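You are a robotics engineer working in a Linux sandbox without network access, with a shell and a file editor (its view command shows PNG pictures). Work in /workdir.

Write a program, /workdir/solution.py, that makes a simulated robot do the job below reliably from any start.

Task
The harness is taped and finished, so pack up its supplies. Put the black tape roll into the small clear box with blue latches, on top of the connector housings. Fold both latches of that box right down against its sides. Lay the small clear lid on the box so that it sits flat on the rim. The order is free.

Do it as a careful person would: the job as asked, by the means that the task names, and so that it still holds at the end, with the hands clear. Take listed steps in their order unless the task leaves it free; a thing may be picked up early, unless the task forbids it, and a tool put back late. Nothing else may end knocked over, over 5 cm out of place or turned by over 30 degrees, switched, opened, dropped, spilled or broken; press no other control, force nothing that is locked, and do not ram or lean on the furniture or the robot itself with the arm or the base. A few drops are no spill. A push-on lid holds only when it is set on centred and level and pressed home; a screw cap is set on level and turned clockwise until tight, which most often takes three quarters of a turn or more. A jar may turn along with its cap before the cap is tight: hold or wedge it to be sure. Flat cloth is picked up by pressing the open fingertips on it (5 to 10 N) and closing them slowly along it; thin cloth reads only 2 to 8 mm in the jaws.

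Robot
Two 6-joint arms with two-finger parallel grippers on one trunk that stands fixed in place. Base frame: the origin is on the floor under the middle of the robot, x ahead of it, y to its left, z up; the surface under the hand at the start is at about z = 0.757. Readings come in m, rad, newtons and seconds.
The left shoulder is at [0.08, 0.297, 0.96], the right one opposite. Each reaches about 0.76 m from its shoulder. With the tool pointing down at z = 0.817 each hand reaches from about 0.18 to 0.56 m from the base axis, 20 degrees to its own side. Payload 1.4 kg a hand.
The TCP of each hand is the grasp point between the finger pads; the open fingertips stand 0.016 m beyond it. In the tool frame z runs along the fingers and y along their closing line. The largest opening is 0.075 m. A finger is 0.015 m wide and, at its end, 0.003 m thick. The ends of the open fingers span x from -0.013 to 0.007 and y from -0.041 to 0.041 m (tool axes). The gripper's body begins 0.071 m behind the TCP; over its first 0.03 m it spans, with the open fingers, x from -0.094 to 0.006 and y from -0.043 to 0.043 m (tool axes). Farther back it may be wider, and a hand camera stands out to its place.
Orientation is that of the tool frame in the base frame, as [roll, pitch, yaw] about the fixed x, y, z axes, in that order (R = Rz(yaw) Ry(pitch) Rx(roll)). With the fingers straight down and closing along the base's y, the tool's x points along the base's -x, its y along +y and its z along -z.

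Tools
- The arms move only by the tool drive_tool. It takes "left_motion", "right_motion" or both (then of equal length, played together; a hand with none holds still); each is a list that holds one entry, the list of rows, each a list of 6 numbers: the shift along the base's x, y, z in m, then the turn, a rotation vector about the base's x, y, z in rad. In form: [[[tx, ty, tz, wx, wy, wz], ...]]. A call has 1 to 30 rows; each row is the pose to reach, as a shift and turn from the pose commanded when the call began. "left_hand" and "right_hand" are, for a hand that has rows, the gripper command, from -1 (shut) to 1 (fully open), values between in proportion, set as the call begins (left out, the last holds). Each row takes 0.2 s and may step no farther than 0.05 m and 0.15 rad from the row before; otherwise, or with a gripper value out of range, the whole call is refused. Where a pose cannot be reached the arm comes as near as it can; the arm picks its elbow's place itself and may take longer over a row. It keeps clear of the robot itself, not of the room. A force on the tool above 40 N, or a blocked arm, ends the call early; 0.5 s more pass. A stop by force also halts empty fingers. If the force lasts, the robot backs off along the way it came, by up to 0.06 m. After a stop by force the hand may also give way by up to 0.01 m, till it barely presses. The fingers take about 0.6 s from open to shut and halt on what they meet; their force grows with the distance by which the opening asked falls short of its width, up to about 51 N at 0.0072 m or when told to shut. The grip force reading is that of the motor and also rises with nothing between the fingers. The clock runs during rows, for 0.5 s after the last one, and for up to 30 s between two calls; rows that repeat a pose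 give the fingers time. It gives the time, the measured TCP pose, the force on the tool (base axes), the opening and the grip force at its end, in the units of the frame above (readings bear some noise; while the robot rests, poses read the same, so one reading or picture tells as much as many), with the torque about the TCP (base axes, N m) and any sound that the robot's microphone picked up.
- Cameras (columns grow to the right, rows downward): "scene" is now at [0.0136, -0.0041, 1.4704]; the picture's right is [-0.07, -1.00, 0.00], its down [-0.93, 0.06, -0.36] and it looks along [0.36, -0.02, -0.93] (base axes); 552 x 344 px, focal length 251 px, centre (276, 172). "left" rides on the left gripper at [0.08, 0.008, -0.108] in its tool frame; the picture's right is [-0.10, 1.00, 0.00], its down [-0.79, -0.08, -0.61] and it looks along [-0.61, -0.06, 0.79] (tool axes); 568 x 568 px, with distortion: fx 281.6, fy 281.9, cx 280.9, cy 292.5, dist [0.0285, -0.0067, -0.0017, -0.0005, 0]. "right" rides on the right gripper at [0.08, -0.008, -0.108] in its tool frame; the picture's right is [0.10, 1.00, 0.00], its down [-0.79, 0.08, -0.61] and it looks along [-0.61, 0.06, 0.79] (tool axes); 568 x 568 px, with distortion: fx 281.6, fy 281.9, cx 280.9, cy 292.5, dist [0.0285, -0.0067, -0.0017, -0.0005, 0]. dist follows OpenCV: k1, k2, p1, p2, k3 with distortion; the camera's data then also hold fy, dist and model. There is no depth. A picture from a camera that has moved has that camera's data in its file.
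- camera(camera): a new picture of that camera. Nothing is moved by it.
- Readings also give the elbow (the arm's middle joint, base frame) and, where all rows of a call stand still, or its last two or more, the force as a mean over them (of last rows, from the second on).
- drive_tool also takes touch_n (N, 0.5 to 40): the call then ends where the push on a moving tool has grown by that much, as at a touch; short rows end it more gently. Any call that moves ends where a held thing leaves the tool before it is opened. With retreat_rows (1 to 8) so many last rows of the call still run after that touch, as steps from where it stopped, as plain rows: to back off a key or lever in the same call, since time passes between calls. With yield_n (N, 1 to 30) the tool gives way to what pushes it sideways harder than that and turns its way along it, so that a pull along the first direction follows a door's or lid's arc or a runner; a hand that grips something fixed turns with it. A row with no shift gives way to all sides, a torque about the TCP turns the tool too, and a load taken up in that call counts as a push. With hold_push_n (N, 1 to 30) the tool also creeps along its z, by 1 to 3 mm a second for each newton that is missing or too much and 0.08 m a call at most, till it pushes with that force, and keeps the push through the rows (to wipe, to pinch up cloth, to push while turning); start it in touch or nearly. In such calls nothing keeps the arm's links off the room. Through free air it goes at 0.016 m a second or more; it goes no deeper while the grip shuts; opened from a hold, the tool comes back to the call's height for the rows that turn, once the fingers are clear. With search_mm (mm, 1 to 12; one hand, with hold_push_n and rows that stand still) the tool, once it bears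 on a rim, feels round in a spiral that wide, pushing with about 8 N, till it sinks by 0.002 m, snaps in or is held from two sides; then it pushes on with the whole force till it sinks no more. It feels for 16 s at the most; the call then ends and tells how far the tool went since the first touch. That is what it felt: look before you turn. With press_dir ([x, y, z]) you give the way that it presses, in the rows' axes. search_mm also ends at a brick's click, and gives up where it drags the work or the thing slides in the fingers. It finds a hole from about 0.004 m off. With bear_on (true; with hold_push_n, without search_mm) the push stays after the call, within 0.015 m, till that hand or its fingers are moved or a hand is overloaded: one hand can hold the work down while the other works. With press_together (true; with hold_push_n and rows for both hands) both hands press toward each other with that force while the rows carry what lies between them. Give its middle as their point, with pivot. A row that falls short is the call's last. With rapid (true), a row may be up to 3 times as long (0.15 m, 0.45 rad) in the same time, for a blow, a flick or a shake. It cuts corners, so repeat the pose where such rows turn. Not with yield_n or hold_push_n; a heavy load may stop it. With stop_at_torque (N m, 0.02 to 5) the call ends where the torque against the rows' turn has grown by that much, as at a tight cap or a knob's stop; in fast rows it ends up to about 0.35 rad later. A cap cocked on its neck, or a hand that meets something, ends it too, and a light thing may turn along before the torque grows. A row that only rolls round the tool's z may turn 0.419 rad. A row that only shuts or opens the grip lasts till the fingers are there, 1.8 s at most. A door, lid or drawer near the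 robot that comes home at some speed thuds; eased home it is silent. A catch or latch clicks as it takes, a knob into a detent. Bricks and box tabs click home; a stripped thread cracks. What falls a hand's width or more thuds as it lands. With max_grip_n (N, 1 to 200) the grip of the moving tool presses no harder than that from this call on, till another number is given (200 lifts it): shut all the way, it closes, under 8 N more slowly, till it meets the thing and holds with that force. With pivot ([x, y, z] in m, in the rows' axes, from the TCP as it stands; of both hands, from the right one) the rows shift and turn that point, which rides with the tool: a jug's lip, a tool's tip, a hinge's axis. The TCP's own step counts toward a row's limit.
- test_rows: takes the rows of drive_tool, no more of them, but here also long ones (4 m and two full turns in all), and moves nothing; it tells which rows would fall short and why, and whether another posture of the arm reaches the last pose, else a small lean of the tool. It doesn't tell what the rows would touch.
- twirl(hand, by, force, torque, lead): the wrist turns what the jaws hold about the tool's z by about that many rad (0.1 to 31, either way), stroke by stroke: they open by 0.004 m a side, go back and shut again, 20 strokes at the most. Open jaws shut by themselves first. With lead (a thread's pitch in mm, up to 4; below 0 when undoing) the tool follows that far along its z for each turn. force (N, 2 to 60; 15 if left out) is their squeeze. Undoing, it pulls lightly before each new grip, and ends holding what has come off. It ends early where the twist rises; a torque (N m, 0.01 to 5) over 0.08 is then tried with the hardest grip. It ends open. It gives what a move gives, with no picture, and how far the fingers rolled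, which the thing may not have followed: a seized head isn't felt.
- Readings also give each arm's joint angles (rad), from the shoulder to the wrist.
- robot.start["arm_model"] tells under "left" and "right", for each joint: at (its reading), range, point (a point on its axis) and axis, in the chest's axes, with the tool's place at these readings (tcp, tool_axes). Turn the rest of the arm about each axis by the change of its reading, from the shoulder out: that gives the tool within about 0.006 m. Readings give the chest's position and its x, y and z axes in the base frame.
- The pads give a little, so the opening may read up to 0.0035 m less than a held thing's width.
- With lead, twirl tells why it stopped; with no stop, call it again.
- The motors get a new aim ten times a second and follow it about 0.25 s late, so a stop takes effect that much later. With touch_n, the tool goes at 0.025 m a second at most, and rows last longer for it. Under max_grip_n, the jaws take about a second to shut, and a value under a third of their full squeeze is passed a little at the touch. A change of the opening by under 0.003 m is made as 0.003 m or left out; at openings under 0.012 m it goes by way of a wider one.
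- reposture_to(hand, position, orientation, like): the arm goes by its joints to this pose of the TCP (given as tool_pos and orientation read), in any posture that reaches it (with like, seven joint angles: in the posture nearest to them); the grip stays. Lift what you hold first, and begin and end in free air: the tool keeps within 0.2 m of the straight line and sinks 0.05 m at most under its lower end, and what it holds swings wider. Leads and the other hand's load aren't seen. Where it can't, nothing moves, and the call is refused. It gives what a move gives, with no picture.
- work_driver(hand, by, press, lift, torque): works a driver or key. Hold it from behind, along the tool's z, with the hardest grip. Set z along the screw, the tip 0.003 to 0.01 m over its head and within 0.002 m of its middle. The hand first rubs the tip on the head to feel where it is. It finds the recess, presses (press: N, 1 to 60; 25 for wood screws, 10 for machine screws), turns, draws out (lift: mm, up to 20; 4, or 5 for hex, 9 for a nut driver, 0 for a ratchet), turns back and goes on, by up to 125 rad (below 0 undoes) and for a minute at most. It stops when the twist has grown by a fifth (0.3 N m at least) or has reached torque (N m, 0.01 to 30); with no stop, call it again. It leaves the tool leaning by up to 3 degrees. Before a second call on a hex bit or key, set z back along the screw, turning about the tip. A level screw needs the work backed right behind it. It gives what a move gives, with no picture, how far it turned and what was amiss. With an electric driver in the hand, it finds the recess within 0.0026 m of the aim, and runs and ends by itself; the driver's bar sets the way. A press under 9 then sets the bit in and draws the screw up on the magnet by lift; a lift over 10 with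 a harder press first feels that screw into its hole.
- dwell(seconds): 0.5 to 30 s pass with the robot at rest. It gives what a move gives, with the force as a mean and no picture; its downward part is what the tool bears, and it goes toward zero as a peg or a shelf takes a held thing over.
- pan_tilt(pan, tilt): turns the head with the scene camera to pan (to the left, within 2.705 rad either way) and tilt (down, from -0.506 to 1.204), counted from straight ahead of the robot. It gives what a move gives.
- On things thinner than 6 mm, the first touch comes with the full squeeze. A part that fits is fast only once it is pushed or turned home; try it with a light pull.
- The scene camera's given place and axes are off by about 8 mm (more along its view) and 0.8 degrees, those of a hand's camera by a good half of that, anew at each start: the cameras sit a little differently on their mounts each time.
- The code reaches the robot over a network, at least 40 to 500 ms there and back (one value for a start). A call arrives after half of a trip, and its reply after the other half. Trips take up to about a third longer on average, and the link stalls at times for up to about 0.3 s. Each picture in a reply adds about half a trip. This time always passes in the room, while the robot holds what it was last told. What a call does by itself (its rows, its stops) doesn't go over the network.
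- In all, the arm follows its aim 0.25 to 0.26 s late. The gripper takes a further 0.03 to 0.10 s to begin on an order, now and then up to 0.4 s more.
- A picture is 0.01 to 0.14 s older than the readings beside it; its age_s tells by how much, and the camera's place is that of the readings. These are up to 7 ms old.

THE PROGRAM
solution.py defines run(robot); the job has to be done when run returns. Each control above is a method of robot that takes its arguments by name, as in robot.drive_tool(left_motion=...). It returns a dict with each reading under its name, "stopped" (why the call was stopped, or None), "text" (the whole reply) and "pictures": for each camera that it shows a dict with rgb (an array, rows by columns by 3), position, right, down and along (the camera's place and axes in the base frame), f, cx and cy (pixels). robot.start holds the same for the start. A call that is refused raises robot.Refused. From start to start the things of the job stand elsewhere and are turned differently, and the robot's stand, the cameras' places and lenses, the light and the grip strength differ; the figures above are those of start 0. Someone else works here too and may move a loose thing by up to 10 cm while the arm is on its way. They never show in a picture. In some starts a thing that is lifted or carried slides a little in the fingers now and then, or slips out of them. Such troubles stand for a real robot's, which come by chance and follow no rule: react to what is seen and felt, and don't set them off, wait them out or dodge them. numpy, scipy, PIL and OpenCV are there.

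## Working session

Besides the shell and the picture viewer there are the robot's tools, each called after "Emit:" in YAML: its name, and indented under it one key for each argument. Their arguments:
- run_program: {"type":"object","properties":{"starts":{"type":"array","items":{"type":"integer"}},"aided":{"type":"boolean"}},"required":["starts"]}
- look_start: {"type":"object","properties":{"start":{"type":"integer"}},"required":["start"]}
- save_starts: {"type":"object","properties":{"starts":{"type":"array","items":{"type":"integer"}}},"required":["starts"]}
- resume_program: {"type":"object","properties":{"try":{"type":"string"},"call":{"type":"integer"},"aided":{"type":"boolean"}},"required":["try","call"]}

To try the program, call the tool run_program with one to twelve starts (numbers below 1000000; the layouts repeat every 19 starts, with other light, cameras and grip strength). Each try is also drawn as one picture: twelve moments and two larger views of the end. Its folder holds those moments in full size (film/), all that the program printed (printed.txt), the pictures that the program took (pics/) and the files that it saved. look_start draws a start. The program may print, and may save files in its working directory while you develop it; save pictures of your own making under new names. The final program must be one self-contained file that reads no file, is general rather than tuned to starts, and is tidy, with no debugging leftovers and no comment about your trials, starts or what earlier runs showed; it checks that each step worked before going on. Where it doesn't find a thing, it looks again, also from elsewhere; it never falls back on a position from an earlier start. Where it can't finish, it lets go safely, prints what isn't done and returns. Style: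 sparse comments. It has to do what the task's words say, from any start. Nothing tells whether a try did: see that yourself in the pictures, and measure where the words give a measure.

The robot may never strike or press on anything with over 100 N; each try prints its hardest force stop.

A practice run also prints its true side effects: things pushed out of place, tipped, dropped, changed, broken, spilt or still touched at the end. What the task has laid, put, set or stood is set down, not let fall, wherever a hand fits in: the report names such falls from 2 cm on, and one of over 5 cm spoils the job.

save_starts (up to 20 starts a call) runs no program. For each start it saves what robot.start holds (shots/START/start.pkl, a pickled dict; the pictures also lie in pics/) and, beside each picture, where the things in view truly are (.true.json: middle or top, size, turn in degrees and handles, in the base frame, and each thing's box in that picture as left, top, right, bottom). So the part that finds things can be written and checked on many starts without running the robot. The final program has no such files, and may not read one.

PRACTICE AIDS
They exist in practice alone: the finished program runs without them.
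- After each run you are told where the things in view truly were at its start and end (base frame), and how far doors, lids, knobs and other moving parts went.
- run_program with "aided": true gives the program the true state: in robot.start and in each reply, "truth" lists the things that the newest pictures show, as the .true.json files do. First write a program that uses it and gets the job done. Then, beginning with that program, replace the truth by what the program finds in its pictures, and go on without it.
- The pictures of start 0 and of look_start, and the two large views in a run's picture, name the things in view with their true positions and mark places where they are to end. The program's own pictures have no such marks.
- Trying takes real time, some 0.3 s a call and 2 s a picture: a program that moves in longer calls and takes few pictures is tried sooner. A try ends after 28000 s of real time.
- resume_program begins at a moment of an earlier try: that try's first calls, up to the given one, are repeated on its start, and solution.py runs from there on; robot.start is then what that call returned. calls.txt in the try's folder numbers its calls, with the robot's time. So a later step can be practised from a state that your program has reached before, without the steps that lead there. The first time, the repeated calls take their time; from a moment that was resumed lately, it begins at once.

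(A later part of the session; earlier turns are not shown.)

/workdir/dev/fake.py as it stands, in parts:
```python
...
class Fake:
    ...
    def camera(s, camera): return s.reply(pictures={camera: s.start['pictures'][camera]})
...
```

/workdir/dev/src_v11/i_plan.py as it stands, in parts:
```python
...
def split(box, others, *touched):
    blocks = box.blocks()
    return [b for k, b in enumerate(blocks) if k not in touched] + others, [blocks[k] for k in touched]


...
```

```bash
cd /workdir && cat dev/x_common.py dev/x12.py; ls dev
```

```text
# ---- dev helpers
import pickle, time, os
np.set_printoptions(precision=4, suppress=True, linewidth=170)
TRUTH = {}
_call = Rig.call
def _logged(self, control, **a):
    r = _call(self, control, **a)
    for t in r.get('truth', []) or []:
        TRUTH[t['name']] = t
    self.last = r
    self.lastF = {**getattr(self, 'lastF', {}), **{h: r[h + '_force'] for h in HANDS if h + '_force' in r}}
    self.ncalls = getattr(self, 'ncalls', 0) + 1
    if r.get('stopped'): print('   STOPPED', control, r['stopped'])
    for l in r.get('text', '').split('\n'):
        if l.strip() and not l.startswith(('left_', 'right_', 'time', 'chest', 'head pan', 'left joints allow', 'right joints allow', 'stops so far')) and control != 'camera': print('   TEXT', self.ncalls, l[:260])
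    return r
Rig.call = _logged
def seed_truth(robot):
    for t in robot.start.get('truth', []) or []: TRUTH[t['name']] = t
def tr(*ns):
    return ' | '.join(k[:11] + ' ' + ' '.join(str(t[f]) for f in (('now',) if 'now' in t else ('centre', 'yaw', 'tilt', 'foot_top_z')) if f in t) for n in ns for k, t in TRUTH.items() if n in k)
def save_state(rig, name, **extra):
    pickle.dump(dict(arms=[(a.chain.error, a.aim, a.slack) for a in rig.arms], model=MODEL[0], truth=TRUTH, **extra), open(name, 'wb'))
MODEL = [None]
def load_state(robot, name):
    D = pickle.load(open(name, 'rb'))
    for k, v in D['model'].items(): robot.start.setdefault(k, v)
    rig = Rig(robot)
    for a, (e, aim, s) in zip(rig.arms, D['arms']): a.chain.error, a.aim, a.slack = np.r_[e, np.zeros(len(ERROR_MEAN) - len(e))], aim, s
    TRUTH.update(D['truth']); MODEL[0] = D['model']
    return rig, D
def _nm(c): return None if c is None else ('left' if c.points[0][1] > 0 else 'right')
def dump_views(views):
    return [dict(v.__dict__, chain=_nm(v.chain), cache={}, postures=[(_nm(c), q, w) for c, q, w in v.postures]) for v in views]
def undump_views(L, chains):
    out = []
    for d in L:
        v = View.__new__(View); v.load = (); v.__dict__.update(d); v.chain = chains.get(d['chain']); v.cache = {}
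        if 'postures' in d: v.postures = [(chains[c], q, w) for c, q, w in d['postures']]
        else: v.postures = [(c, v.q if c is v.chain else c.solve(np.array([0.2, 0.5 * sg, 1.0]), tool(0.5 * sg)), 0.075) for c, sg in zip(chains.values(), (1, -1))]
        out.append(v)
    return out
def resume(robot):
    """Job at the end of the saved survey of this start."""
    S = robot.__dict__.get('S', -1)
    if S < 0:
        T = {t['name']: t for t in robot.start['truth']}
        c = np.array(T['small parts box']['centre'])
        S = min(range(19), key=lambda s: np.linalg.norm(np.array(CENTRES[s]) - c[:2]))
    rig, D = load_state(robot, f'/workdir/cal/{S}.pkl')
    for a in rig.arms:
        if a.astray(): a.aim = a.read
    job = Job(robot); job.rig, job.arms, job.table = rig, rig.arms, D['table']
    job.views = undump_views(D['views'], {a.name: a.chain for a in rig.arms})[:-1]
    job.survey = lambda: setattr(job, 'surveyed', job.views) or job.views
    global LOG
    L, LOG = LOG, lambda *a: None
    job.observe(); LOG = L
    b = TRUTH['small parts box']; OFF[:] = job.box.centre - np.r_[b['centre'][:2], b['foot_top_z'][0]]
    TABLE0[0] = b['foot_top_z'][0]
    print('start', S)
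    return job
OFF = np.zeros(3)
QUIET = [False]
def true_folds(box):
    L = [TRUTH[n + ' latch of the small parts box'] for n in ('left', 'right')]
    if (np.array(L[0]['pivot']) - L[1]['pivot']) @ box.out(0) < 0: L = L[::-1]
    return np.array([180 - l['now'] for l in L])
def box_err(box):
    b = TRUTH['small parts box']
    return 'err %.0f %.0f %.1f' % (*(box.centre - OFF - b['centre'])[:2] * 1e3, np.degrees(wrap(box.yaw - np.radians(b['yaw']), np.pi)))
def rel(name):
    b, t = TRUTH['small parts box'], TRUTH[name]
    d = (np.array(t['centre']) - b['centre']) @ rot(np.radians(b['yaw']) * Z) * 1e3
    return '%s %.0f %.0f z %.0f yaw %.0f tilt %s' % (name[-4:], d[0], d[1], 1e3 * (t['centre'][2] - TABLE0[0]), wrap(t['yaw'] - b['yaw'], 180), t['tilt'])
TABLE0 = [0]
SEEN = []
FELT = []
def plain(o):
    return {k: bool(v) if k == 'box' else v for k, v in o.__dict__.items()}
def keep(label, view, job):
    import copy
    SEEN.append((label, dump_views([view])[0], copy.deepcopy({k: v for k, v in TRUTH.items() if 'housing' not in k}), {k: copy.deepcopy(plain(getattr(job, k))) for k in ('box', 'tape', 'lid') if getattr(job, k)}))
def LOG(label, job, a=None, b=None):
    if label == 'nothing': return
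    if label == 'eased':
        print('eased %.0f %.1f;' % (a[0] * 1e3, a[1] * 1e3), end=' '); return
    if isinstance(a, View): keep(label, a, job)
    t = TRUTH['small parts box']
    if label == 'observe':
        n = job.nobs = getattr(job, 'nobs', -1) + 1
        if not TABLE0[0] and b:
            OFF[:] = b.centre - np.r_[t['centre'][:2], t['foot_top_z'][0]]; TABLE0[0] = t['foot_top_z'][0]
        for v in a: keep('obs', v, job)
        if b: print('obs%d %d %s folds %.0f %.0f true %.0f %.0f agree %s box %.0f %.0f %.0f' % (n, len(a), box_err(b), *np.degrees(b.folded), *true_folds(b), b.agreement(a)[1].round(2), *np.array(t['centre'][:2]) * 1e3, t['yaw']))
        else: snapshot(job, 'obs%d' % n)
        return
    if label == 'observed':
        c = np.array(TRUTH['insulating tape']['centre']) + OFF; T = TRUTH['small box lid']; d = np.array(T['centre']) + OFF
        print('  tape', job.tape and '%s %.2f' % (((job.tape.top - c) * 1e3).round(), job.tape.agreement(a)), 'lid', job.lid and '%s %.1f %s' % (((job.lid.centre - d) * 1e3).round(), np.degrees(wrap(heading(job.lid.axes[:, 0]) - np.radians(T['yaw']), np.pi)), '%.2f %.2f' % (job.lid.nearby(a, 0.002, 0.01)[0], job.lid.contrast(a))), '| true', rel('insulating tape'), rel('small box lid'))
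        snapshot(job, 'obs%d' % job.nobs)
        return
    if label == 'check':
        print('chk %s folds %.0f %.0f true %.0f %.0f agree %s box %.0f %.0f %.0f' % (box_err(b), *np.degrees(b.folded), *true_folds(b), b.agreement([a], True)[1].round(2), *np.array(t['centre'][:2]) * 1e3, t['yaw']))
        return
    if label == 'tape':
        c = np.array(TRUTH['insulating tape']['centre']) + OFF
        print('tape', *[x and (((x.top - c) * 1e3).round(), round(float(x.agreement([a])), 3)) for x in (b, job.tape)], rel('insulating tape'))
        return
    if label == 'lid':
        T = TRUTH['small box lid']; c = np.array(T['centre']) + OFF
        print('lid', round(b[0], 2), *[x and (((x.centre - c) * 1e3).round(), round(float(np.degrees(wrap(x.yaw - np.radians(T['yaw']), np.pi / 2))), 1)) for x in (b[1], job.lid)])
        return
    if QUIET[0] and label.split()[0] in ('press', 'pinched', 'took', 'held', 'tilted'):
        print(label[6:] + ';' if label[1] == 'r' else '%s %s w %.1f;' % (label, a.name[0], a.width * 1e3), end=' '); return
    keep(label, a.look(True), job); t = TRUTH['small parts box']
    s = ''
    if b is not None:
        p, R = a.pose; d = (p + R @ TIP - job.box.hinge(b)) * 1e3
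        s = 'tip %.0f %.0f folds %s' % (d @ job.box.out(b), d[2], true_folds(job.box).round())
    elif label in ('grasped', 'lowered', 'over', 'hooked', 'drawn', 'home', 'released'):
        s = 'tipz %.1f ' % (1e3 * (a.tip[2] - job.table)) + rel('small box lid' if job.packed else 'insulating tape')
    print('%-8s %s %s w %.1f F %s | box %s %s tilt %s' % (label, a.name[0], s, a.width * 1e3, np.round(job.rig.lastF.get(a.name, 0)), t['centre'][:2], t['yaw'], t['tilt']))
def snapshot(job, name):
    d = {k: (type(v).__name__, plain(v)) if isinstance(v, (Box, Tape, Lid)) else v for k, v in job.__dict__.items() if k in ('box', 'home', 'tape', 'lid', 'table', 'packed', 'flat')}
    save_state(job.rig, name + '.pkl', job=d, off=OFF, table0=TABLE0[0], S=getattr(job, 'S', None), tester=job.tester and [c.cell_contents for c in job.tester.__closure__])
    if SEEN: pickle.dump(SEEN, open(name + '_seen.pkl', 'wb')); SEEN.clear()
    print('SNAPSHOT', name, 'after', job.rig.ncalls, 'calls')
def restore(robot, path):
    rig, D = load_state(robot, path)
    job = Job(robot); job.rig, job.arms = rig, rig.arms
    for k, v in D['job'].items():
        if isinstance(v, tuple):
            o = globals()[v[0]].__new__(globals()[v[0]]); o.__dict__.update(v[1]); v = o
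        setattr(job, k, v)
    if job.lid: job.lid = Lid(job.lid.centre, heading(job.lid.axes[:, 0]), job.box if job.lid.__dict__.get('box', job.lid.__dict__.get('on_box')) else None)
    job.tester = find_tester([], job.table, [slab(0)])
    for c, v in zip(job.tester.__closure__, D['tester']): c.cell_contents = v
    job.surveyed = [None]; job.nobs = 10
    OFF[:] = D['off']; TABLE0[0] = D['table0']
    return job
CENTRES = [[0.461, 0.145], [0.495, 0.202], [0.495, 0.106], [0.545, 0.105], [0.507, 0.088], [0.528, 0.022], [0.508, -0.075], [0.582, -0.033], [0.567, 0.039], [0.505, 0.004], [0.448, 0.125], [0.446, 0.063], [0.529, 0.042], [0.5, 0.105], [0.578, 0.053], [0.519, 0.046], [0.492, 0.118], [0.477, 0.028], [0.514, -0.105]]


def run(robot):
    import io, contextlib, traceback
    seed_truth(robot); MODEL[0] = {k: robot.start[k] for k in ('arm_model', 'chest position')}; QUIET[0] = True
    job = Job(robot)
    with open('log.txt', 'w') as log, contextlib.redirect_stdout(log):
        try: job.work()
        except Exception: print('Setback CRASH', traceback.format_exc())
    print([l[l.index('Setback') + 9:].strip()[:70] for l in open('log.txt') if 'Setback' in l], [u[0] for u in job.undone()], rel('small box lid'))
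a.png
a1.png
a2.png
an1.py
b.png
ba_054_start202.pkl
ba_061_start210.pkl
ba_061_start216.pkl
ba_062_start217.pkl
ba_062_start221.pkl
ba_062_start222.pkl
ba_062_start223.pkl
ba_062_start226.pkl
base0.py
build.sh
cal0.pkl
cal1.pkl
cal7.pkl
calib.py
camerr.py
chk_0.pkl
chk_1.pkl
drawbox.py
dry.py
e1.py
e2.py
e3.py
e4.py
e5.py
e6.py
fake.py
final.sh
final_v1.py
final_v2.py
final_v3.py
fit1.py
kin0.py
lag.py
lid_0.pkl
lid_1.pkl
lidsides.npy
load.py
mk_onbox.py
mont.py
o0.txt
o17.txt
onbox.pkl
plan1.py
pts
reg_new_blind_0.pkl
reg_new_blind_1.pkl
reg_new_known_0.pkl
reg_new_known_1.pkl
reg_old_blind_0.pkl
reg_old_blind_1.pkl
reg_old_known_0.pkl
reg_old_known_1.pkl
reg_v11_seen_0.pkl
reg_v11_seen_1.pkl
sfm.py
solution_x12.py
src_v10
src_v11
src_v4
src_v5
src_v6
src_v7
src_v8
src_v9
sub.py
t1.py
t10.py
t100.py
t101.py
t102.py
t103.py
t104.py
t105.py
t106.py
t107.py
t108.py
t109.py
t11.py
t110.py
t12.py
t13.py
t14.py
t15.py
t16.py
t17.py
t18.py
t19.py
t2.py
t20.py
t21.py
t22.py
t23.py
t24.py
t25.py
t26.py
t27.py
t28.py
t29.py
t3.py
t30.py
t31.py
t32.py
t33.py
t34.py
t35.py
t36.py
t37.py
t38.py
t39.py
t4.py
t40.py
t41.py
t42.py
t43.py
t44.py
t45.py
t46.py
t47.py
t48.py
t49.py
t5.py
t50.py
t51.py
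t52.py
t53.py
t54.py
t55.py
t56.py
t57.py
t58.py
t59.py
t6.py
t60.py
t61.py
t62.py
t63.py
t64.py
t65.py
t66.py
t67.py
t68.py
t7.py
t8.py
t80.py
t81.py
t82.py
t83.py
t84.py
t85.py
t86.py
t9.py
t90.py
t91.py
t92.py
t93.py
t94.py
t95.py
t96.py
t97.py
t98.py
t99.py
tab.py
tcal.py
tips.py
unused.py
which
x1.py
x10.py
x11.py
x12.py
x13.py
x14.py
x15.py
x16.py
x17.py
x2.py
x3.py
x4.py
x5.py
x6.py
x7.py
x8.py
x9.py
x_common.py
z.py
```

```bash
cd /workdir && sed -n 243,284p runs/073_start501/calls.txt | tr '\n' ';'; cat > solution.py <<'EOF'
def run(robot):
    s = robot.start
    print('\n'.join(l[:260] for l in s['text'].split('\n') if l.strip() and not l.startswith(('chest', 'head', 'left_moment', 'right_moment', 'left_elbow', 'right_elbow'))))
    r = robot.camera(camera='scene')
    for t in r.get('truth', []):
        if t['name'] == 'small parts box': print(t['centre'], t['yaw'], t['tilt'], t['foot_top_z'])
    robot.camera(camera='left')
EOF
```

```text
243 499.7 s drive_tool;244 499.9 s camera;245 501.0 s drive_tool;246 502.4 s drive_tool;247 503.3 s drive_tool;248 504.2 s drive_tool;249 506.9 s drive_tool;250 509.6 s drive_tool;251 513.5 s drive_tool;252 516.6 s drive_tool;253 516.8 s camera;254 518.1 s drive_tool;255 519.0 s drive_tool;256 520.5 s drive_tool;257 521.4 s drive_tool;258 522.3 s drive_tool;259 524.0 s drive_tool;260 525.2 s drive_tool;261 526.5 s drive_tool;262 528.0 s drive_tool;263 529.1 s drive_tool;264 530.2 s drive_tool;265 531.3 s drive_tool;266 532.8 s drive_tool;267 534.5 s drive_tool;268 536.5 s drive_tool;269 538.0 s drive_tool;270 540.2 s drive_tool;271 540.4 s camera;272 544.7 s drive_tool;273 546.2 s drive_tool;274 547.6 s drive_tool;275 549.9 s drive_tool;276 551.4 s drive_tool;277 554.1 s drive_tool;278 559.8 s drive_tool;279 560.9 s drive_tool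;280 564.3 s drive_tool;281 567.7 s drive_tool;282 568.1 s camera;283 571.3 s drive_tool;284 571.5 s camera;
```

Emit:
resume_program:
  try: "073_start501"
  call: 273
  aided: true

```text
start 501: the program ran to its end; ended at 547 s after 2 calls; force stops 0; side effects: small box is still touched; picture: runs/074_start501/film.png
truly, at the start (base frame, m): left latch of the small parts box middle [0.632, -0.07, 0.819], turned to 180.0 degrees (shut 0.0, open 180.0); right latch of the small parts box middle [0.531, 0.005, 0.819], turned to 180.0 degrees (shut 0.0, open 180.0); insulating tape middle [0.591, -0.216, 0.764], turned 13.0 degrees; small parts box middle [0.582, -0.033, 0.783], turned 143.0 degrees; small box lid middle [0.342, -0.174, 0.765], turned 113.0 degrees; small box rim top [0.582, -0.033, 0.81], turned 143.0 degrees; connector housing middle [0.53, -0.051, 0.764], turned 120.0 degrees; grey lead terminal farther from the olive bench middle [0.516, -0.263, 0.757], turned 160.0 degrees; connector housing middle [0.554, -0.069, 0.764], turned -148.0 degrees; connector housing middle [0.548, -0.027, 0.764], turned -108.0 degrees; connector housing middle [0.579, -0.088, 0.764], turned -103.0 degrees; connector housing middle [0.572, -0.045, 0.764], turned 143.0 degrees; connector housing middle [0.566, -0.002, 0.764], turned -118.0 degrees; connector housing middle [0.597, -0.063, 0.764], turned -59.0 degrees; connector housing middle [0.591, -0.02, 0.764], turned 162.0 degrees; grey lead middle [0.611, -0.169, 0.756]
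truly, at the end (base frame, m): left latch of the small parts box middle [0.645, -0.073, 0.797], turned to 49.3 degrees (shut 0.0, open 180.0); right latch of the small parts box middle [0.527, 0.003, 0.79], turned to -0.0 degrees (shut 0.0, open 180.0); insulating tape middle [0.591, -0.216, 0.764], turned 13.0 degrees; small parts box middle [0.582, -0.032, 0.784], turned 147.0 degrees; small box lid middle [0.342, -0.174, 0.765], turned 113.0 degrees; small box rim top [0.581, -0.032, 0.811], turned 147.0 degrees; connector housing middle [0.58, 0.02, 0.765], turned 76.0 degrees; connector housing middle [0.605, 0.004, 0.765], turned 54.0 degrees; connector housing middle [0.563, -0.005, 0.765], turned -114.0 degrees; connector housing middle [0.589, -0.021, 0.765], turned 166.0 degrees; connector housing middle [0.63, -0.012, 0.765], turned 147.0 degrees; 6-way harness connector middle [0.588, 0.121, 0.76], turned -140.0 degrees; connector housing middle [0.614, -0.038, 0.765], turned 34.0 degrees; connector housing middle [0.572, -0.047, 0.765], turned 147.0 degrees; connector housing middle [0.598, -0.063, 0.765], turned -55.0 degrees; black-sleeved harness branch middle [0.595, 0.167, 0.757]
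truly, parts that move: left latch of the small parts box turns from 0 (shut) to 180 (open) degrees: 180 at the start, 49.3 to 180 on the way, 49.3 at the end; right latch of the small parts box turns from 0 (shut) to 180 (open) degrees: 180 at the start, -0 to 180 on the way, -0 at the end; tester power switch turns from -22 (shut) to 22 (open) degrees: -22 at the start, -22 to -22 on the way, -22 at the end
time: 546.2
left_tool_pos: [0.5921, 0.0426, 0.8161]
left_orientation: [-2.953, 0.577, 2.686]
left_force: [-1.7, 0.8, 0.0]
left_width: 0.0026
left_grasp_force: 30.1
left_joint angles: [0.393, 1.073, 0.0, 0.923, 0.578, 1.349, -0.054]
right_tool_pos: [0.201, -0.5019, 1.0012]
right_orientation: [3.131, 0.012, 2.642]
right_force: [2.9, -2.1, 1.1]
right_width: 0.0
right_grasp_force: 35.4
right_joint angles: [-0.902, 0.049, 0.0, 1.688, 1.396, 1.555, -0.401]
right joints allow a turn about the tool's z of: [2.618, -1.745]
[0.582, -0.032, 0.784] 147.0 1 [0.755, 0.812]
```

Emit:
resume_program:
  try: "073_start501"
  call: 274
  aided: true

```text
start 501: the program ran to its end; ended at 548 s after 2 calls; force stops 0; side effects: small box is still touched; picture: runs/075_start501/film.png
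truly, at the start (base frame, m): left latch of the small parts box middle [0.632, -0.07, 0.819], turned to 180.0 degrees (shut 0.0, open 180.0); right latch of the small parts box middle [0.531, 0.005, 0.819], turned to 180.0 degrees (shut 0.0, open 180.0); insulating tape middle [0.591, -0.216, 0.764], turned 13.0 degrees; small parts box middle [0.582, -0.033, 0.783], turned 143.0 degrees; small box lid middle [0.342, -0.174, 0.765], turned 113.0 degrees; small box rim top [0.582, -0.033, 0.81], turned 143.0 degrees; connector housing middle [0.53, -0.051, 0.764], turned 120.0 degrees; grey lead terminal farther from the olive bench middle [0.516, -0.263, 0.757], turned 160.0 degrees; connector housing middle [0.554, -0.069, 0.764], turned -148.0 degrees; connector housing middle [0.548, -0.027, 0.764], turned -108.0 degrees; connector housing middle [0.579, -0.088, 0.764], turned -103.0 degrees; connector housing middle [0.572, -0.045, 0.764], turned 143.0 degrees; connector housing middle [0.566, -0.002, 0.764], turned -118.0 degrees; connector housing middle [0.597, -0.063, 0.764], turned -59.0 degrees; connector housing middle [0.591, -0.02, 0.764], turned 162.0 degrees; grey lead middle [0.611, -0.169, 0.756]
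truly, at the end (base frame, m): left latch of the small parts box middle [0.653, -0.077, 0.804], turned to 49.3 degrees (shut 0.0, open 180.0); right latch of the small parts box middle [0.536, 0.0, 0.792], turned to -0.0 degrees (shut 0.0, open 180.0); insulating tape middle [0.591, -0.216, 0.764], turned 13.0 degrees; small parts box middle [0.591, -0.035, 0.788], turned 147.0 degrees; small box lid middle [0.342, -0.174, 0.765], turned 113.0 degrees; small box rim top [0.589, -0.035, 0.815], turned 147.0 degrees; connector housing middle [0.59, 0.017, 0.769], turned 76.0 degrees; connector housing middle [0.615, 0.001, 0.77], turned 54.0 degrees; connector housing middle [0.573, -0.007, 0.768], turned -114.0 degrees; connector housing middle [0.598, -0.024, 0.769], turned 166.0 degrees; connector housing middle [0.64, -0.015, 0.772], turned 147.0 degrees; 6-way harness connector middle [0.588, 0.121, 0.76], turned -140.0 degrees; connector housing middle [0.624, -0.041, 0.771], turned 34.0 degrees; connector housing middle [0.582, -0.049, 0.768], turned 146.0 degrees; connector housing middle [0.608, -0.066, 0.77], turned -55.0 degrees; 4-way harness connector middle [0.68, 0.135, 0.76], turned 121.0 degrees
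truly, parts that move: left latch of the small parts box turns from 0 (shut) to 180 (open) degrees: 180 at the start, 49.3 to 180 on the way, 49.3 at the end; right latch of the small parts box turns from 0 (shut) to 180 (open) degrees: 180 at the start, -0 to 180 on the way, -0 at the end
time: 547.6
left_tool_pos: [0.6006, 0.0393, 0.8225]
left_orientation: [-2.96, 0.61, 2.684]
left_force: [-1.0, 0.7, -1.6]
left_width: 0.0026
left_grasp_force: 30.0
left_joint angles: [0.393, 1.08, 0.0, 0.897, 0.564, 1.353, -0.054]
right_tool_pos: [0.201, -0.5019, 1.0012]
right_orientation: [3.131, 0.012, 2.642]
right_force: [2.8, -2.1, 1.0]
right_width: 0.0
right_grasp_force: 35.4
right_joint angles: [-0.901, 0.049, 0.0, 1.688, 1.396, 1.555, -0.401]
left joints allow a turn about the tool's z of: [1.92, -2.094]
[0.591, -0.035, 0.788] 147.0 3 [0.755, 0.82]
```

Emit:
resume_program:
  try: "073_start501"
  call: 272
  aided: true

```text
start 501: the program ran to its end; ended at 545 s after 2 calls; force stops 0; side effects: small box is still touched; picture: runs/076_start501/film.png
truly, at the start (base frame, m): left latch of the small parts box middle [0.632, -0.07, 0.819], turned to 180.0 degrees (shut 0.0, open 180.0); right latch of the small parts box middle [0.531, 0.005, 0.819], turned to 180.0 degrees (shut 0.0, open 180.0); insulating tape middle [0.591, -0.216, 0.764], turned 13.0 degrees; small parts box middle [0.582, -0.033, 0.783], turned 143.0 degrees; small box lid middle [0.342, -0.174, 0.765], turned 113.0 degrees; small box rim top [0.582, -0.033, 0.81], turned 143.0 degrees; connector housing middle [0.53, -0.051, 0.764], turned 120.0 degrees; grey lead terminal farther from the olive bench middle [0.516, -0.263, 0.757], turned 160.0 degrees; connector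 housing middle [0.554, -0.069, 0.764], turned -148.0 degrees; connector housing middle [0.548, -0.027, 0.764], turned -108.0 degrees; connector housing middle [0.579, -0.088, 0.764], turned -103.0 degrees; connector housing middle [0.572, -0.045, 0.764], turned 143.0 degrees; connector housing middle [0.566, -0.002, 0.764], turned -118.0 degrees; connector housing middle [0.597, -0.063, 0.764], turned -59.0 degrees; connector housing middle [0.591, -0.02, 0.764], turned 162.0 degrees; grey lead middle [0.611, -0.169, 0.756]
truly, at the end (base frame, m): left latch of the small parts box middle [0.645, -0.073, 0.797], turned to 49.3 degrees (shut 0.0, open 180.0); right latch of the small parts box middle [0.527, 0.003, 0.79], turned to -0.0 degrees (shut 0.0, open 180.0); insulating tape middle [0.591, -0.216, 0.764], turned 13.0 degrees; small parts box middle [0.582, -0.032, 0.784], turned 147.0 degrees; small box lid middle [0.342, -0.174, 0.765], turned 113.0 degrees; small box rim top [0.581, -0.032, 0.811], turned 147.0 degrees; connector housing middle [0.58, 0.02, 0.765], turned 76.0 degrees; connector housing middle [0.605, 0.004, 0.765], turned 54.0 degrees; connector housing middle [0.563, -0.005, 0.765], turned -114.0 degrees; connector housing middle [0.589, -0.021, 0.765], turned 166.0 degrees; connector housing middle [0.63, -0.012, 0.766], turned 147.0 degrees; 6-way harness connector middle [0.588, 0.121, 0.76], turned -140.0 degrees; connector housing middle [0.614, -0.038, 0.765], turned 34.0 degrees; connector housing middle [0.572, -0.047, 0.765], turned 147.0 degrees; connector housing middle [0.598, -0.063, 0.765], turned -55.0 degrees; black-sleeved harness branch middle [0.595, 0.167, 0.757]
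truly, parts that move: left latch of the small parts box turns from 0 (shut) to 180 (open) degrees: 180 at the start, 49.3 to 180 on the way, 49.3 at the end; right latch of the small parts box turns from 0 (shut) to 180 (open) degrees: 180 at the start, -0 to 180 on the way, -0 at the end; tester power switch turns from -22 (shut) to 22 (open) degrees: -22 at the start, -22 to -22 on the way, -22 at the end
time: 544.7
left_tool_pos: [0.5922, 0.0426, 0.8161]
left_orientation: [-2.953, 0.579, 2.686]
left_force: [-1.5, 1.0, 0.1]
left_width: 0.0026
left_grasp_force: 30.1
left_joint angles: [0.393, 1.073, 0.0, 0.923, 0.578, 1.349, -0.054]
right_tool_pos: [0.2714, -0.5105, 0.9935]
right_orientation: [3.08, 0.114, 2.759]
right_force: [4.0, -3.4, 1.8]
right_width: 0.0
right_grasp_force: 35.4
right_joint angles: [-0.782, 0.182, 0.0, 1.56, 1.319, 1.47, -0.4]
right joints allow a turn about the tool's z of: [2.618, -1.571]
[0.582, -0.032, 0.784] 147.0 1 [0.755, 0.812]
```

```bash
cd /workdir && cat > solution.py <<'EOF'
def run(robot):
    s = robot.start
    print('\n'.join(l[:260] for l in s['text'].split('\n') if l.strip() and not l.startswith(('chest', 'head', 'left_moment', 'right_moment', 'left_elbow', 'right_elbow'))))
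EOF
```

```text
(no output)
```

Emit:
resume_program:
  try: "073_start501"
  call: 275

```text
start 501: the program ran to its end; ended at 550 s after 0 calls; force stops 0; side effects: small box was pushed out of place; small box is still touched; picture: runs/077_start501/film.png
truly, at the start (base frame, m): left latch of the small parts box middle [0.632, -0.07, 0.819], turned to 180.0 degrees (shut 0.0, open 180.0); right latch of the small parts box middle [0.531, 0.005, 0.819], turned to 180.0 degrees (shut 0.0, open 180.0); insulating tape middle [0.591, -0.216, 0.764], turned 13.0 degrees; small parts box middle [0.582, -0.033, 0.783], turned 143.0 degrees; small box lid middle [0.342, -0.174, 0.765], turned 113.0 degrees; small box rim top [0.582, -0.033, 0.81], turned 143.0 degrees; connector housing middle [0.53, -0.051, 0.764], turned 120.0 degrees; grey lead terminal farther from the olive bench middle [0.516, -0.263, 0.757], turned 160.0 degrees; connector housing middle [0.554, -0.069, 0.764], turned -148.0 degrees; connector housing middle [0.548, -0.027, 0.764], turned -108.0 degrees; connector housing middle [0.579, -0.088, 0.764], turned -103.0 degrees; connector housing middle [0.572, -0.045, 0.764], turned 143.0 degrees; connector housing middle [0.566, -0.002, 0.764], turned -118.0 degrees; connector housing middle [0.597, -0.063, 0.764], turned -59.0 degrees; connector housing middle [0.591, -0.02, 0.764], turned 162.0 degrees; grey lead middle [0.611, -0.169, 0.756]
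truly, at the end (base frame, m): left latch of the small parts box middle [0.687, -0.096, 0.863], turned to 49.3 degrees (shut 0.0, open 180.0); right latch of the small parts box middle [0.572, -0.021, 0.829], turned to 0.0 degrees (shut 0.0, open 180.0); insulating tape middle [0.591, -0.216, 0.764], turned 13.0 degrees; small parts box middle [0.627, -0.056, 0.835], turned 147.0 degrees; small box lid middle [0.342, -0.174, 0.765], turned 113.0 degrees; small box rim top [0.622, -0.054, 0.862], turned 147.0 degrees; connector housing middle [0.628, -0.006, 0.812], turned 77.0 degrees; connector housing middle [0.653, -0.022, 0.818], turned 55.0 degrees; connector housing middle [0.612, -0.031, 0.811], turned -114.0 degrees; connector housing middle [0.637, -0.046, 0.817], turned 167.0 degrees; connector housing middle [0.678, -0.038, 0.824], turned 147.0 degrees; connector housing middle [0.662, -0.063, 0.824], turned 35.0 degrees; connector housing middle [0.621, -0.073, 0.817], turned 147.0 degrees; connector housing middle [0.646, -0.088, 0.823], turned -55.0 degrees; connector housing middle [0.604, -0.098, 0.816], turned -143.0 degrees; connector housing middle [0.63, -0.114, 0.822], turned -97.0 degrees
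truly, parts that move: left latch of the small parts box turns from 0 (shut) to 180 (open) degrees: 180 at the start, 49.3 to 180 on the way, 49.3 at the end; right latch of the small parts box turns from 0 (shut) to 180 (open) degrees: 180 at the start, -0 to 180 on the way, 0 at the end
time: 549.9
left_tool_pos: [0.6332, 0.021, 0.8668]
left_orientation: [-2.925, 0.773, 2.712]
left_force: [4.1, -1.5, -1.4]
left_width: 0.0026
left_grasp_force: 30.0
left_joint angles: [0.393, 1.079, 0.0, 0.803, 0.492, 1.33, -0.026]
right_tool_pos: [0.201, -0.5019, 1.0012]
right_orientation: [3.131, 0.012, 2.642]
right_force: [2.8, -2.1, 1.0]
right_width: 0.0
right_grasp_force: 35.4
right_joint angles: [-0.901, 0.049, 0.0, 1.688, 1.396, 1.555, -0.401]
left joints allow a turn about the tool's z of: [2.094, -2.094]
```

Emit:
resume_program:
  try: "073_start501"
  call: 277

```text
start 501: the program ran to its end; ended at 554 s after 0 calls; force stops 0; side effects: small box was pushed out of place; picture: runs/078_start501/film.png
truly, at the start (base frame, m): left latch of the small parts box middle [0.632, -0.07, 0.819], turned to 180.0 degrees (shut 0.0, open 180.0); right latch of the small parts box middle [0.531, 0.005, 0.819], turned to 180.0 degrees (shut 0.0, open 180.0); insulating tape middle [0.591, -0.216, 0.764], turned 13.0 degrees; small parts box middle [0.582, -0.033, 0.783], turned 143.0 degrees; small box lid middle [0.342, -0.174, 0.765], turned 113.0 degrees; small box rim top [0.582, -0.033, 0.81], turned 143.0 degrees; connector housing middle [0.53, -0.051, 0.764], turned 120.0 degrees; grey lead terminal farther from the olive bench middle [0.516, -0.263, 0.757], turned 160.0 degrees; connector housing middle [0.554, -0.069, 0.764], turned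 -148.0 degrees; connector housing middle [0.548, -0.027, 0.764], turned -108.0 degrees; connector housing middle [0.579, -0.088, 0.764], turned -103.0 degrees; connector housing middle [0.572, -0.045, 0.764], turned 143.0 degrees; connector housing middle [0.566, -0.002, 0.764], turned -118.0 degrees; connector housing middle [0.597, -0.063, 0.764], turned -59.0 degrees; connector housing middle [0.591, -0.02, 0.764], turned 162.0 degrees; grey lead middle [0.611, -0.169, 0.756]
truly, at the end (base frame, m): left latch of the small parts box middle [0.704, -0.111, 0.8], turned to 49.3 degrees (shut 0.0, open 180.0); right latch of the small parts box middle [0.593, -0.024, 0.789], turned to 0.0 degrees (shut 0.0, open 180.0); insulating tape middle [0.591, -0.216, 0.764], turned 13.0 degrees; small parts box middle [0.645, -0.064, 0.784], turned 142.0 degrees; small box lid middle [0.342, -0.174, 0.765], turned 113.0 degrees; small box rim top [0.644, -0.064, 0.812], turned 142.0 degrees; connector housing middle [0.658, -0.005, 0.77], turned -38.0 degrees; connector housing middle [0.677, -0.051, 0.772], turned 142.0 degrees; connector housing middle [0.687, -0.056, 0.772], turned 142.0 degrees; connector housing middle [0.646, -0.056, 0.773], turned 57.0 degrees; connector housing middle [0.637, -0.033, 0.765], turned 41.0 degrees; connector housing middle [0.653, -0.08, 0.771], turned 145.0 degrees; connector housing middle [0.675, -0.083, 0.767], turned 55.0 degrees; connector housing middle [0.626, -0.074, 0.765], turned 18.0 degrees; grey lead terminal nearer the olive bench middle [0.696, -0.07, 0.757], turned -12.0 degrees; yellow lead terminal farther from the olive bench middle [0.755, -0.004, 0.757], turned 143.0 degrees
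truly, parts that move: left latch of the small parts box turns from 0 (shut) to 180 (open) degrees: 180 at the start, 49.3 to 180 on the way, 49.3 at the end; right latch of the small parts box turns from 0 (shut) to 180 (open) degrees: 180 at the start, -0 to 180 on the way, 0 at the end
time: 554.1
left_tool_pos: [0.6731, -0.0023, 0.9628]
left_orientation: [-2.876, 0.998, 2.756]
left_force: [-4.5, 2.0, 0.5]
left_width: 0.0244
left_grasp_force: 0.0
left_joint angles: [0.396, 1.213, 0.0, 0.3, 0.628, 1.314, 0.005]
left hand out of reach, approached as far as the arm can: row 10 (row 10: the arm is stretched; short by 0.012 m and 0.017 rad)
right_tool_pos: [0.201, -0.5019, 1.0012]
right_orientation: [3.131, 0.012, 2.642]
right_force: [2.8, -2.1, 1.0]
right_width: 0.0
right_grasp_force: 35.4
right_joint angles: [-0.901, 0.049, 0.0, 1.688, 1.396, 1.555, -0.401]
left joints allow a turn about the tool's z of: [2.094, -0.698]
```

```bash
cd /workdir && cp dev/final_v3.py solution.py && grep -n "HOLD_DOWN\|STIFF\|def strained" -A0 src/*.py && sed -n '/def strained/,/^$/p' src/b_kin.py && cat runs/0[67]*/log.txt | grep -o "eased [0-9]* [-0-9.]*" | awk '{print $2, $3}' | sort -k2 -n | awk '{printf "%s:%s ", $1, $2}' | fold -w 200; echo; cat runs/0[67]*/log.txt | grep "STOPPED\|TEXT" | sed 's/.*STOPPED/STOPPED/; s/.*TEXT [0-9]*/TEXT/' | sed 's/[0-9.]\+/N/g' | cut -c1-200 | sort | uniq -c | sort -rn | head -20
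```

```text
src/b_kin.py:13:STIFFNESS = np.array([80, 80, 80, 10, 10, 10.0])  # N m per rad between a joint and its aim
--
src/b_kin.py:83:    def strained(self, q, force):
--
src/b_kin.py:86:        return q + np.cross(axes, (p + R @ TIP)[..., None, :] - points) @ force / STIFFNESS
--
src/i_plan.py:80:HOLD_DOWN, SWEEP_RADIUS, SWEEP_END, BITE_DEPTH = 12, 0.019, 2.6, 0.024
--
src/i_plan.py:96:                  ways(arm, list(wall_pinches(box, k, offsets)), 0.024, *split(box, others, k), -HOLD_DOWN * Z))
--
src/j_job.py:215:        hold.arm.push(hold.arm.q, -HOLD_DOWN * Z)
    def strained(self, q, force):
        """Aimed joint angles at which the arm, standing at q, pushes with a force at its fingertips."""
        p, R, points, axes = self.frames(q)
        return q + np.cross(axes, (p + R @ TIP)[..., None, :] - points) @ force / STIFFNESS

80:-3.1 63:-0.2 45:0.2 61:0.4 37:0.5 70:0.8 73:0.8 123:0.9 124:0.9 73:0.9 81:0.9 123:1.0 141:1.0 54:1.0 60:1.0 61:1.0 61:1.0 66:1.0 85:1.0 41:1.1 47:1.1 51:1.1 60:1.1 62:1.1 65:1.1 68:1.1 68:1.1 85:1.
1 43:1.2 46:1.2 47:1.2 54:1.2 60:1.2 61:1.2 66:1.2 80:1.2 81:1.2 82:1.2 86:1.2 100:1.3 101:1.3 104:1.3 131:1.3 42:1.3 42:1.3 48:1.3 51:1.3 52:1.3 61:1.3 62:1.3 63:1.3 63:1.3 65:1.3 67:1.3 78:1.3 79:1.
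3 83:1.3 85:1.3 87:1.3 91:1.3 114:1.4 132:1.4 44:1.4 51:1.4 62:1.4 66:1.4 66:1.4 68:1.4 69:1.4 75:1.4 75:1.4 77:1.4 81:1.4 81:1.4 85:1.4 86:1.4 86:1.4 88:1.4 88:1.4 109:1.5 112:1.5 113:1.5 44:1.5 46:1
.5 47:1.5 47:1.5 50:1.5 51:1.5 58:1.5 59:1.5 62:1.5 63:1.5 67:1.5 74:1.5 101:1.6 120:1.6 132:1.6 37:1.6 42:1.6 45:1.6 47:1.6 49:1.6 49:1.6 52:1.6 57:1.6 58:1.6 59:1.6 60:1.6 61:1.6 68:1.6 68:1.6 79:1.
6 82:1.6 82:1.6 83:1.6 102:1.7 138:1.7 40:1.7 42:1.7 44:1.7 45:1.7 46:1.7 46:1.7 46:1.7 47:1.7 53:1.7 54:1.7 54:1.7 64:1.7 64:1.7 67:1.7 78:1.7 78:1.7 81:1.7 82:1.7 83:1.7 86:1.7 91:1.7 35:1.8 40:1.8 
40:1.8 45:1.8 47:1.8 51:1.8 60:1.8 63:1.8 67:1.8 77:1.8 86:1.8 98:1.8 103:1.9 105:1.9 113:1.9 37:1.9 60:1.9 62:1.9 62:1.9 75:1.9 81:1.9 83:1.9 85:1.9 85:1.9 91:1.9 98:1.9 119:2.0 129:2.0 39:2.0 43:2.0
 47:2.0 63:2.0 66:2.0 68:2.0 72:2.0 78:2.0 82:2.0 86:2.0 89:2.0 94:2.0 97:2.0 105:2.1 114:2.1 150:2.1 38:2.1 50:2.1 55:2.1 62:2.1 71:2.1 72:2.1 78:2.1 85:2.1 86:2.1 36:2.2 44:2.2 47:2.2 65:2.2 70:2.2 
71:2.2 84:2.2 91:2.2 97:2.2 101:2.3 56:2.3 64:2.3 85:2.3 93:2.3 99:2.3 101:2.4 111:2.4 37:2.4 56:2.4 59:2.4 94:2.4 98:2.4 72:2.5 84:2.5 87:2.5 164:2.6 82:2.6 90:2.6 165:2.8 109:2.9 127:3.5 147:3.6 149
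:3.6 100:14.1 
    286 TEXT stops so far: N, the hardest at N N
      9 TEXT stopped in row N (left hand): the held thing left the tool; the commanded pose is now the measured one
      9 STOPPED drive_tool stopped in row N (left hand): the held thing left the tool; the commanded pose is now the measured one
      5 TEXT stopped in row N (right hand): the held thing left the tool; the commanded pose is now the measured one
      5 STOPPED drive_tool stopped in row N (right hand): the held thing left the tool; the commanded pose is now the measured one
      3 TEXT right hand out of reach, approached as far as the arm can: row N (row N: the arm can't take that pose from this posture; short by N m and N rad)
      1 TEXT stopped in row N (left hand): the force on the tool passed its limit at N N (the readings are from after the stop); the commanded pose is now the measured one
      1 TEXT right hand out of reach, approached as far as the arm can: row N (row N: the arm would meet the other arm; short by N m and N rad)
      1 TEXT left hand out of reach, approached as far as the arm can: row N (row N: the arm can't take that pose from this posture; short by N m and N rad)
      1 TEXT left hand out of reach, approached as far as the arm can: row N (row N: joint N at its end (N is at the shoulder); short by N m and N rad)
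      1 STOPPED drive_tool stopped in row N (left hand): the force on the tool passed its limit at N N (the readings are from after the stop); the commanded pose is now the measured one
```

```bash
cd /workdir && cat src/b_kin.py; grep -h "^held" runs/0[2-6]*/printed.txt runs/0[2-6]*/log.txt 2>/dev/null | cut -c1-60 | tail -60
```

```text
# ---------------------------------------------------------------- arm kinematics

# Errors of an arm: joint offsets, sag under gravity, gear play, the camera's turn and shift on its mount,
# and the shift of the arm's foot.
OFFSET, SAG, PLAY = slice(0, 6), slice(6, 12), slice(12, 18)
MOUNT_TURN, MOUNT_SHIFT, FOOT_SHIFT = slice(18, 21), slice(21, 24), slice(24, 27)
ERROR_MEAN = np.r_[np.zeros(6), [0, 0.0008, 0, 0.006, 0.005, 0.01], [-0.0022] + [-0.0003] * 5, np.zeros(9)]
ERROR_SPREAD = np.r_[[0.012] * 3, [0.05] * 3, [1e-6, 0.001, 0.002, 0.006, 0.006, 0.01], [0.0015] * 6, [0.007] * 6,
                     [0.01] * 3]
LINK_MASS = np.array([0.0, 1.0, 1.0, 0.4, 0.4, 0.7])
STIFFNESS = np.array([80, 80, 80, 10, 10, 10.0])  # N m per rad between a joint and its aim
FLEX = 0.00025  # m per N by which the fingertips give without the motors seeing it
TIP = np.array([-0.001, 0.0, 0.016])  # between the fingertips, in the tool frame
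HOME = np.array([0, 0, np.pi / 2, 0, np.pi / 2, 0])  # upper arm upright, the rest straight ahead
STRAIGHT_ELBOW = 0.24


class Chain:
    """Kinematics of one arm, as read and as it truly stands. Joint angles and poses may come in stacks."""

    def __init__(self, model, chest):
        self.at = np.array(model["at"])[JOINTS]
        self.points = np.array(model["point"])[JOINTS] + chest
        self.axes = unit(np.array(model["axis"])[JOINTS])
        self.low, self.high = np.array(model["range"])[JOINTS].T
        self.tcp = np.array(model["tcp"]) + chest
        self.tool_axes = square_up(np.array(model["tool_axes"]).T)
        self.home = self.frames(HOME)
        self.error = ERROR_MEAN.copy()

    def frames(self, q):
        """TCP, tool axes, and a point and the direction of every joint axis."""
        R, t = np.tile(np.eye(3), q.shape[:-1] + (1, 1)), 0.0
        points, axes = [], []
        for i, K in enumerate(skew(self.axes)):
            points.append(R @ self.points[i] + t)
            axes.append(R @ self.axes[i])
            angle = (q[..., i] - self.at[i])[..., None, None]
            R = R @ (np.eye(3) + np.sin(angle) * K + (1 - np.cos(angle)) * K @ K)
            t = points[-1] - R @ self.points[i]
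        return R @ self.tcp + t, R @ self.tool_axes, np.stack(points, -2), np.stack(axes, -2)

    def solve(self, p, R):
        """Joint angles for a pose, with the elbow up; NaN where the arm is much too short."""
        tcp, tool_axes, points, axes = self.home
        R = R @ tool_axes.T
        wrist = p + R @ (np.r_[points[4, 0], points[5, 1:]] - tcp) - points[0]
        pan = np.arctan2(wrist[..., 1], wrist[..., 0])
        c, s = np.cos(pan)[..., None], np.sin(pan)[..., None]
        ahead, left = c * R[..., 0, :] + s * R[..., 1, :], c * R[..., 1, :] - s * R[..., 0, :]
        pitch = np.arctan2(-R[..., 2, 0], ahead[..., 0])
        shoulder, upper, fore, palm = np.diff(points[:5], axis=0)
        far = np.hypot(wrist[..., 0], wrist[..., 1]) - shoulder[0] - palm[0] * np.cos(pitch)
        up = wrist[..., 2] - shoulder[2] + palm[0] * np.sin(pitch)
        a, b = upper[2], np.hypot(fore[0], fore[2])
        cosine = (far ** 2 + up ** 2 - a * a - b * b) / (2 * a * b)
        elbow = np.arccos(np.where(cosine < 1.06, np.clip(cosine, -1, 0.995), np.nan))
        q2 = np.arctan2(far, up) - np.arctan2(b * np.sin(elbow), a + b * np.cos(elbow))
        q3 = elbow - np.arctan2(fore[0], fore[2])
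        turns = [pan * axes[0, 2], q2, q3, pitch - q2 - q3, np.arcsin(np.clip(left[..., 0], -1, 1)) * axes[4, 2],
                 np.arctan2(-left[..., 2], left[..., 1]) * axes[5, 0]]
        return HOME + np.stack(turns, -1)

    def gravity(self, q):
        p, _, points, axes = self.frames(q)
        middles = (points + np.concatenate([points[..., 1:, :], p[..., None, :]], -2)) / 2
        borne = np.triu(np.ones((6, 6))) * LINK_MASS
        moment = borne @ middles - borne.sum(1)[:, None] * points
        return -9.8 * (axes[..., 0] * moment[..., 1] - axes[..., 1] * moment[..., 0])

    def bend(self, q, slack=0.0):
        """True joint angles less the read ones."""
        e = self.error
        return e[OFFSET] + e[SAG] * self.gravity(q) + e[PLAY] * slack

    def reading(self, p, R):
        """Read joint angles at which the tool truly has a pose."""
        true = self.solve(p - self.error[FOOT_SHIFT], R)
        return true - self.bend(true - self.error[OFFSET])

    def strained(self, q, force):
        """Aimed joint angles at which the arm, standing at q, pushes with a force at its fingertips."""
        p, R, points, axes = self.frames(q)
        return q + np.cross(axes, (p + R @ TIP)[..., None, :] - points) @ force / STIFFNESS

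    def room(self, q):
        """How far the joints are from the ends of their ranges and the arm from full stretch; negative beyond."""
        ends = np.minimum(q - self.low, self.high - q).min(-1)
        return np.nan_to_num(np.minimum(ends, (q[..., 2] - STRAIGHT_ELBOW) ** 2), nan=-1)

    def carry(self, q, slack, p, R):
        """Where a frame on the tool truly is, given where it is read; also the joint axes."""
        _, _, points, axes = self.frames(q)
        for point, axis, angle in zip(points[::-1], axes[::-1], self.bend(q, slack)[::-1]):
            Q = rot(axis * angle)
            p, R = Q @ (p - point) + point, Q @ R
        return p + self.error[FOOT_SHIFT], R, points + self.error[FOOT_SHIFT], axes
held     r  w 2.5 F [ 3.  2. 10.] | folds [0. 0.] box [0.458
held     r  w 2.5 F [6. 2. 9.] | folds [180.   0.] box [0.45
held     l w 2.6
held     r  w 2.7 F [-5. -3.  9.] | box [0.508, -0.072] -143
held     r  w 2.7 F [-6. -2. 10.] | box [0.508, -0.071] -144
held     r  w 2.7 F [-0. -1.  9.] | box [0.507, -0.072] -144
```

```bash
cd /workdir && f=$(grep -l "eased 100 14.1" runs/0[67]*/log.txt); echo $f; grep -n -B8 -A3 "eased 100 14.1" $f | cut -c1-900; cat > solution.py <<'EOF'
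def run(robot):
    s = robot.start
    print('\n'.join(l[:260] for l in s['text'].split('\n') if l.strip() and not l.startswith(('chest', 'head', 'left_elbow', 'right_elbow', 'left_ori', 'right_ori', 'left joints', 'right joints'))))
EOF
```

```text
runs/066_start318/log.txt
28-   TEXT 236 stops so far: 1, the hardest at 40 N
29-   TEXT 237 left hand out of reach, approached as far as the arm can: row 1 (row 1: the arm can't take that pose from this posture; short by 0.0 m and 0.07 rad)
30-   TEXT 237 stops so far: 1, the hardest at 40 N
31-   TEXT 238 stops so far: 1, the hardest at 40 N
32-   TEXT 239 stops so far: 1, the hardest at 40 N
33-   TEXT 240 stops so far: 1, the hardest at 40 N
34-   TEXT 241 stops so far: 1, the hardest at 40 N
35-   TEXT 242 stops so far: 1, the hardest at 40 N
36:eased 100 14.1;    TEXT 243 stops so far: 1, the hardest at 40 N
37-   TEXT 244 stops so far: 1, the hardest at 40 N
38-   TEXT 245 stops so far: 1, the hardest at 40 N
39-   TEXT 246 stops so far: 1, the hardest at 40 N
```

Emit:
resume_program:
  try: "073_start501"
  call: 250

```text
start 501: the program ran to its end; ended at 510 s after 0 calls; force stops 0; side effects: small box is still touched; picture: runs/079_start501/film.png
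truly, at the start (base frame, m): left latch of the small parts box middle [0.632, -0.07, 0.819], turned to 180.0 degrees (shut 0.0, open 180.0); right latch of the small parts box middle [0.531, 0.005, 0.819], turned to 180.0 degrees (shut 0.0, open 180.0); insulating tape middle [0.591, -0.216, 0.764], turned 13.0 degrees; small parts box middle [0.582, -0.033, 0.783], turned 143.0 degrees; small box lid middle [0.342, -0.174, 0.765], turned 113.0 degrees; small box rim top [0.582, -0.033, 0.81], turned 143.0 degrees; connector housing middle [0.53, -0.051, 0.764], turned 120.0 degrees; grey lead terminal farther from the olive bench middle [0.516, -0.263, 0.757], turned 160.0 degrees; connector housing middle [0.554, -0.069, 0.764], turned -148.0 degrees; connector housing middle [0.548, -0.027, 0.764], turned -108.0 degrees; connector housing middle [0.579, -0.088, 0.764], turned -103.0 degrees; connector housing middle [0.572, -0.045, 0.764], turned 143.0 degrees; connector housing middle [0.566, -0.002, 0.764], turned -118.0 degrees; connector housing middle [0.597, -0.063, 0.764], turned -59.0 degrees; connector housing middle [0.591, -0.02, 0.764], turned 162.0 degrees; grey lead middle [0.611, -0.169, 0.756]
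truly, at the end (base frame, m): left latch of the small parts box middle [0.64, -0.072, 0.814], turned to 130.2 degrees (shut 0.0, open 180.0); right latch of the small parts box middle [0.524, 0.006, 0.79], turned to -0.0 degrees (shut 0.0, open 180.0); insulating tape middle [0.591, -0.216, 0.764], turned 13.0 degrees; small parts box middle [0.578, -0.03, 0.783], turned 146.0 degrees; small box lid middle [0.342, -0.174, 0.765], turned 113.0 degrees; small box rim top [0.578, -0.03, 0.81], turned 146.0 degrees; connector housing middle [0.577, 0.022, 0.764], turned 75.0 degrees; connector housing middle [0.602, 0.005, 0.764], turned 53.0 degrees; connector housing middle [0.56, -0.003, 0.764], turned -115.0 degrees; connector housing middle [0.627, -0.012, 0.764], turned 146.0 degrees; 6-way harness connector middle [0.588, 0.121, 0.76], turned -140.0 degrees; connector housing middle [0.61, -0.037, 0.764], turned 33.0 degrees; connector housing middle [0.544, -0.028, 0.764], turned -105.0 degrees; connector housing middle [0.568, -0.045, 0.764], turned 146.0 degrees; connector housing middle [0.593, -0.062, 0.764], turned -56.0 degrees; black-sleeved harness branch middle [0.595, 0.167, 0.757]
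truly, parts that move: left latch of the small parts box turns from 0 (shut) to 180 (open) degrees: 180 at the start, 130.2 to 180 on the way, 130.2 at the end; right latch of the small parts box turns from 0 (shut) to 180 (open) degrees: 180 at the start, -0 to 180 on the way, -0 at the end; tester power switch turns from -22 (shut) to 22 (open) degrees: -22 at the start, -22 to -22 on the way, -22 at the end
time: 509.6
left_tool_pos: [0.5884, 0.0452, 0.8107]
left_force: [5.3, -1.9, 10.6]
left_moment: [-0.21, 0.16, 0.03]
left_width: 0.0026
left_grasp_force: 30.7
left_joint angles: [0.396, 1.08, 0.0, 0.922, 0.595, 1.361, -0.068]
right_tool_pos: [0.1979, -0.4986, 1.0012]
right_force: [2.6, -2.3, 1.0]
right_moment: [-0.06, -0.01, -0.04]
right_width: 0.0749
right_grasp_force: 0.0
right_joint angles: [-0.894, 0.033, 0.0, 1.705, 1.396, 1.571, -0.393]
```

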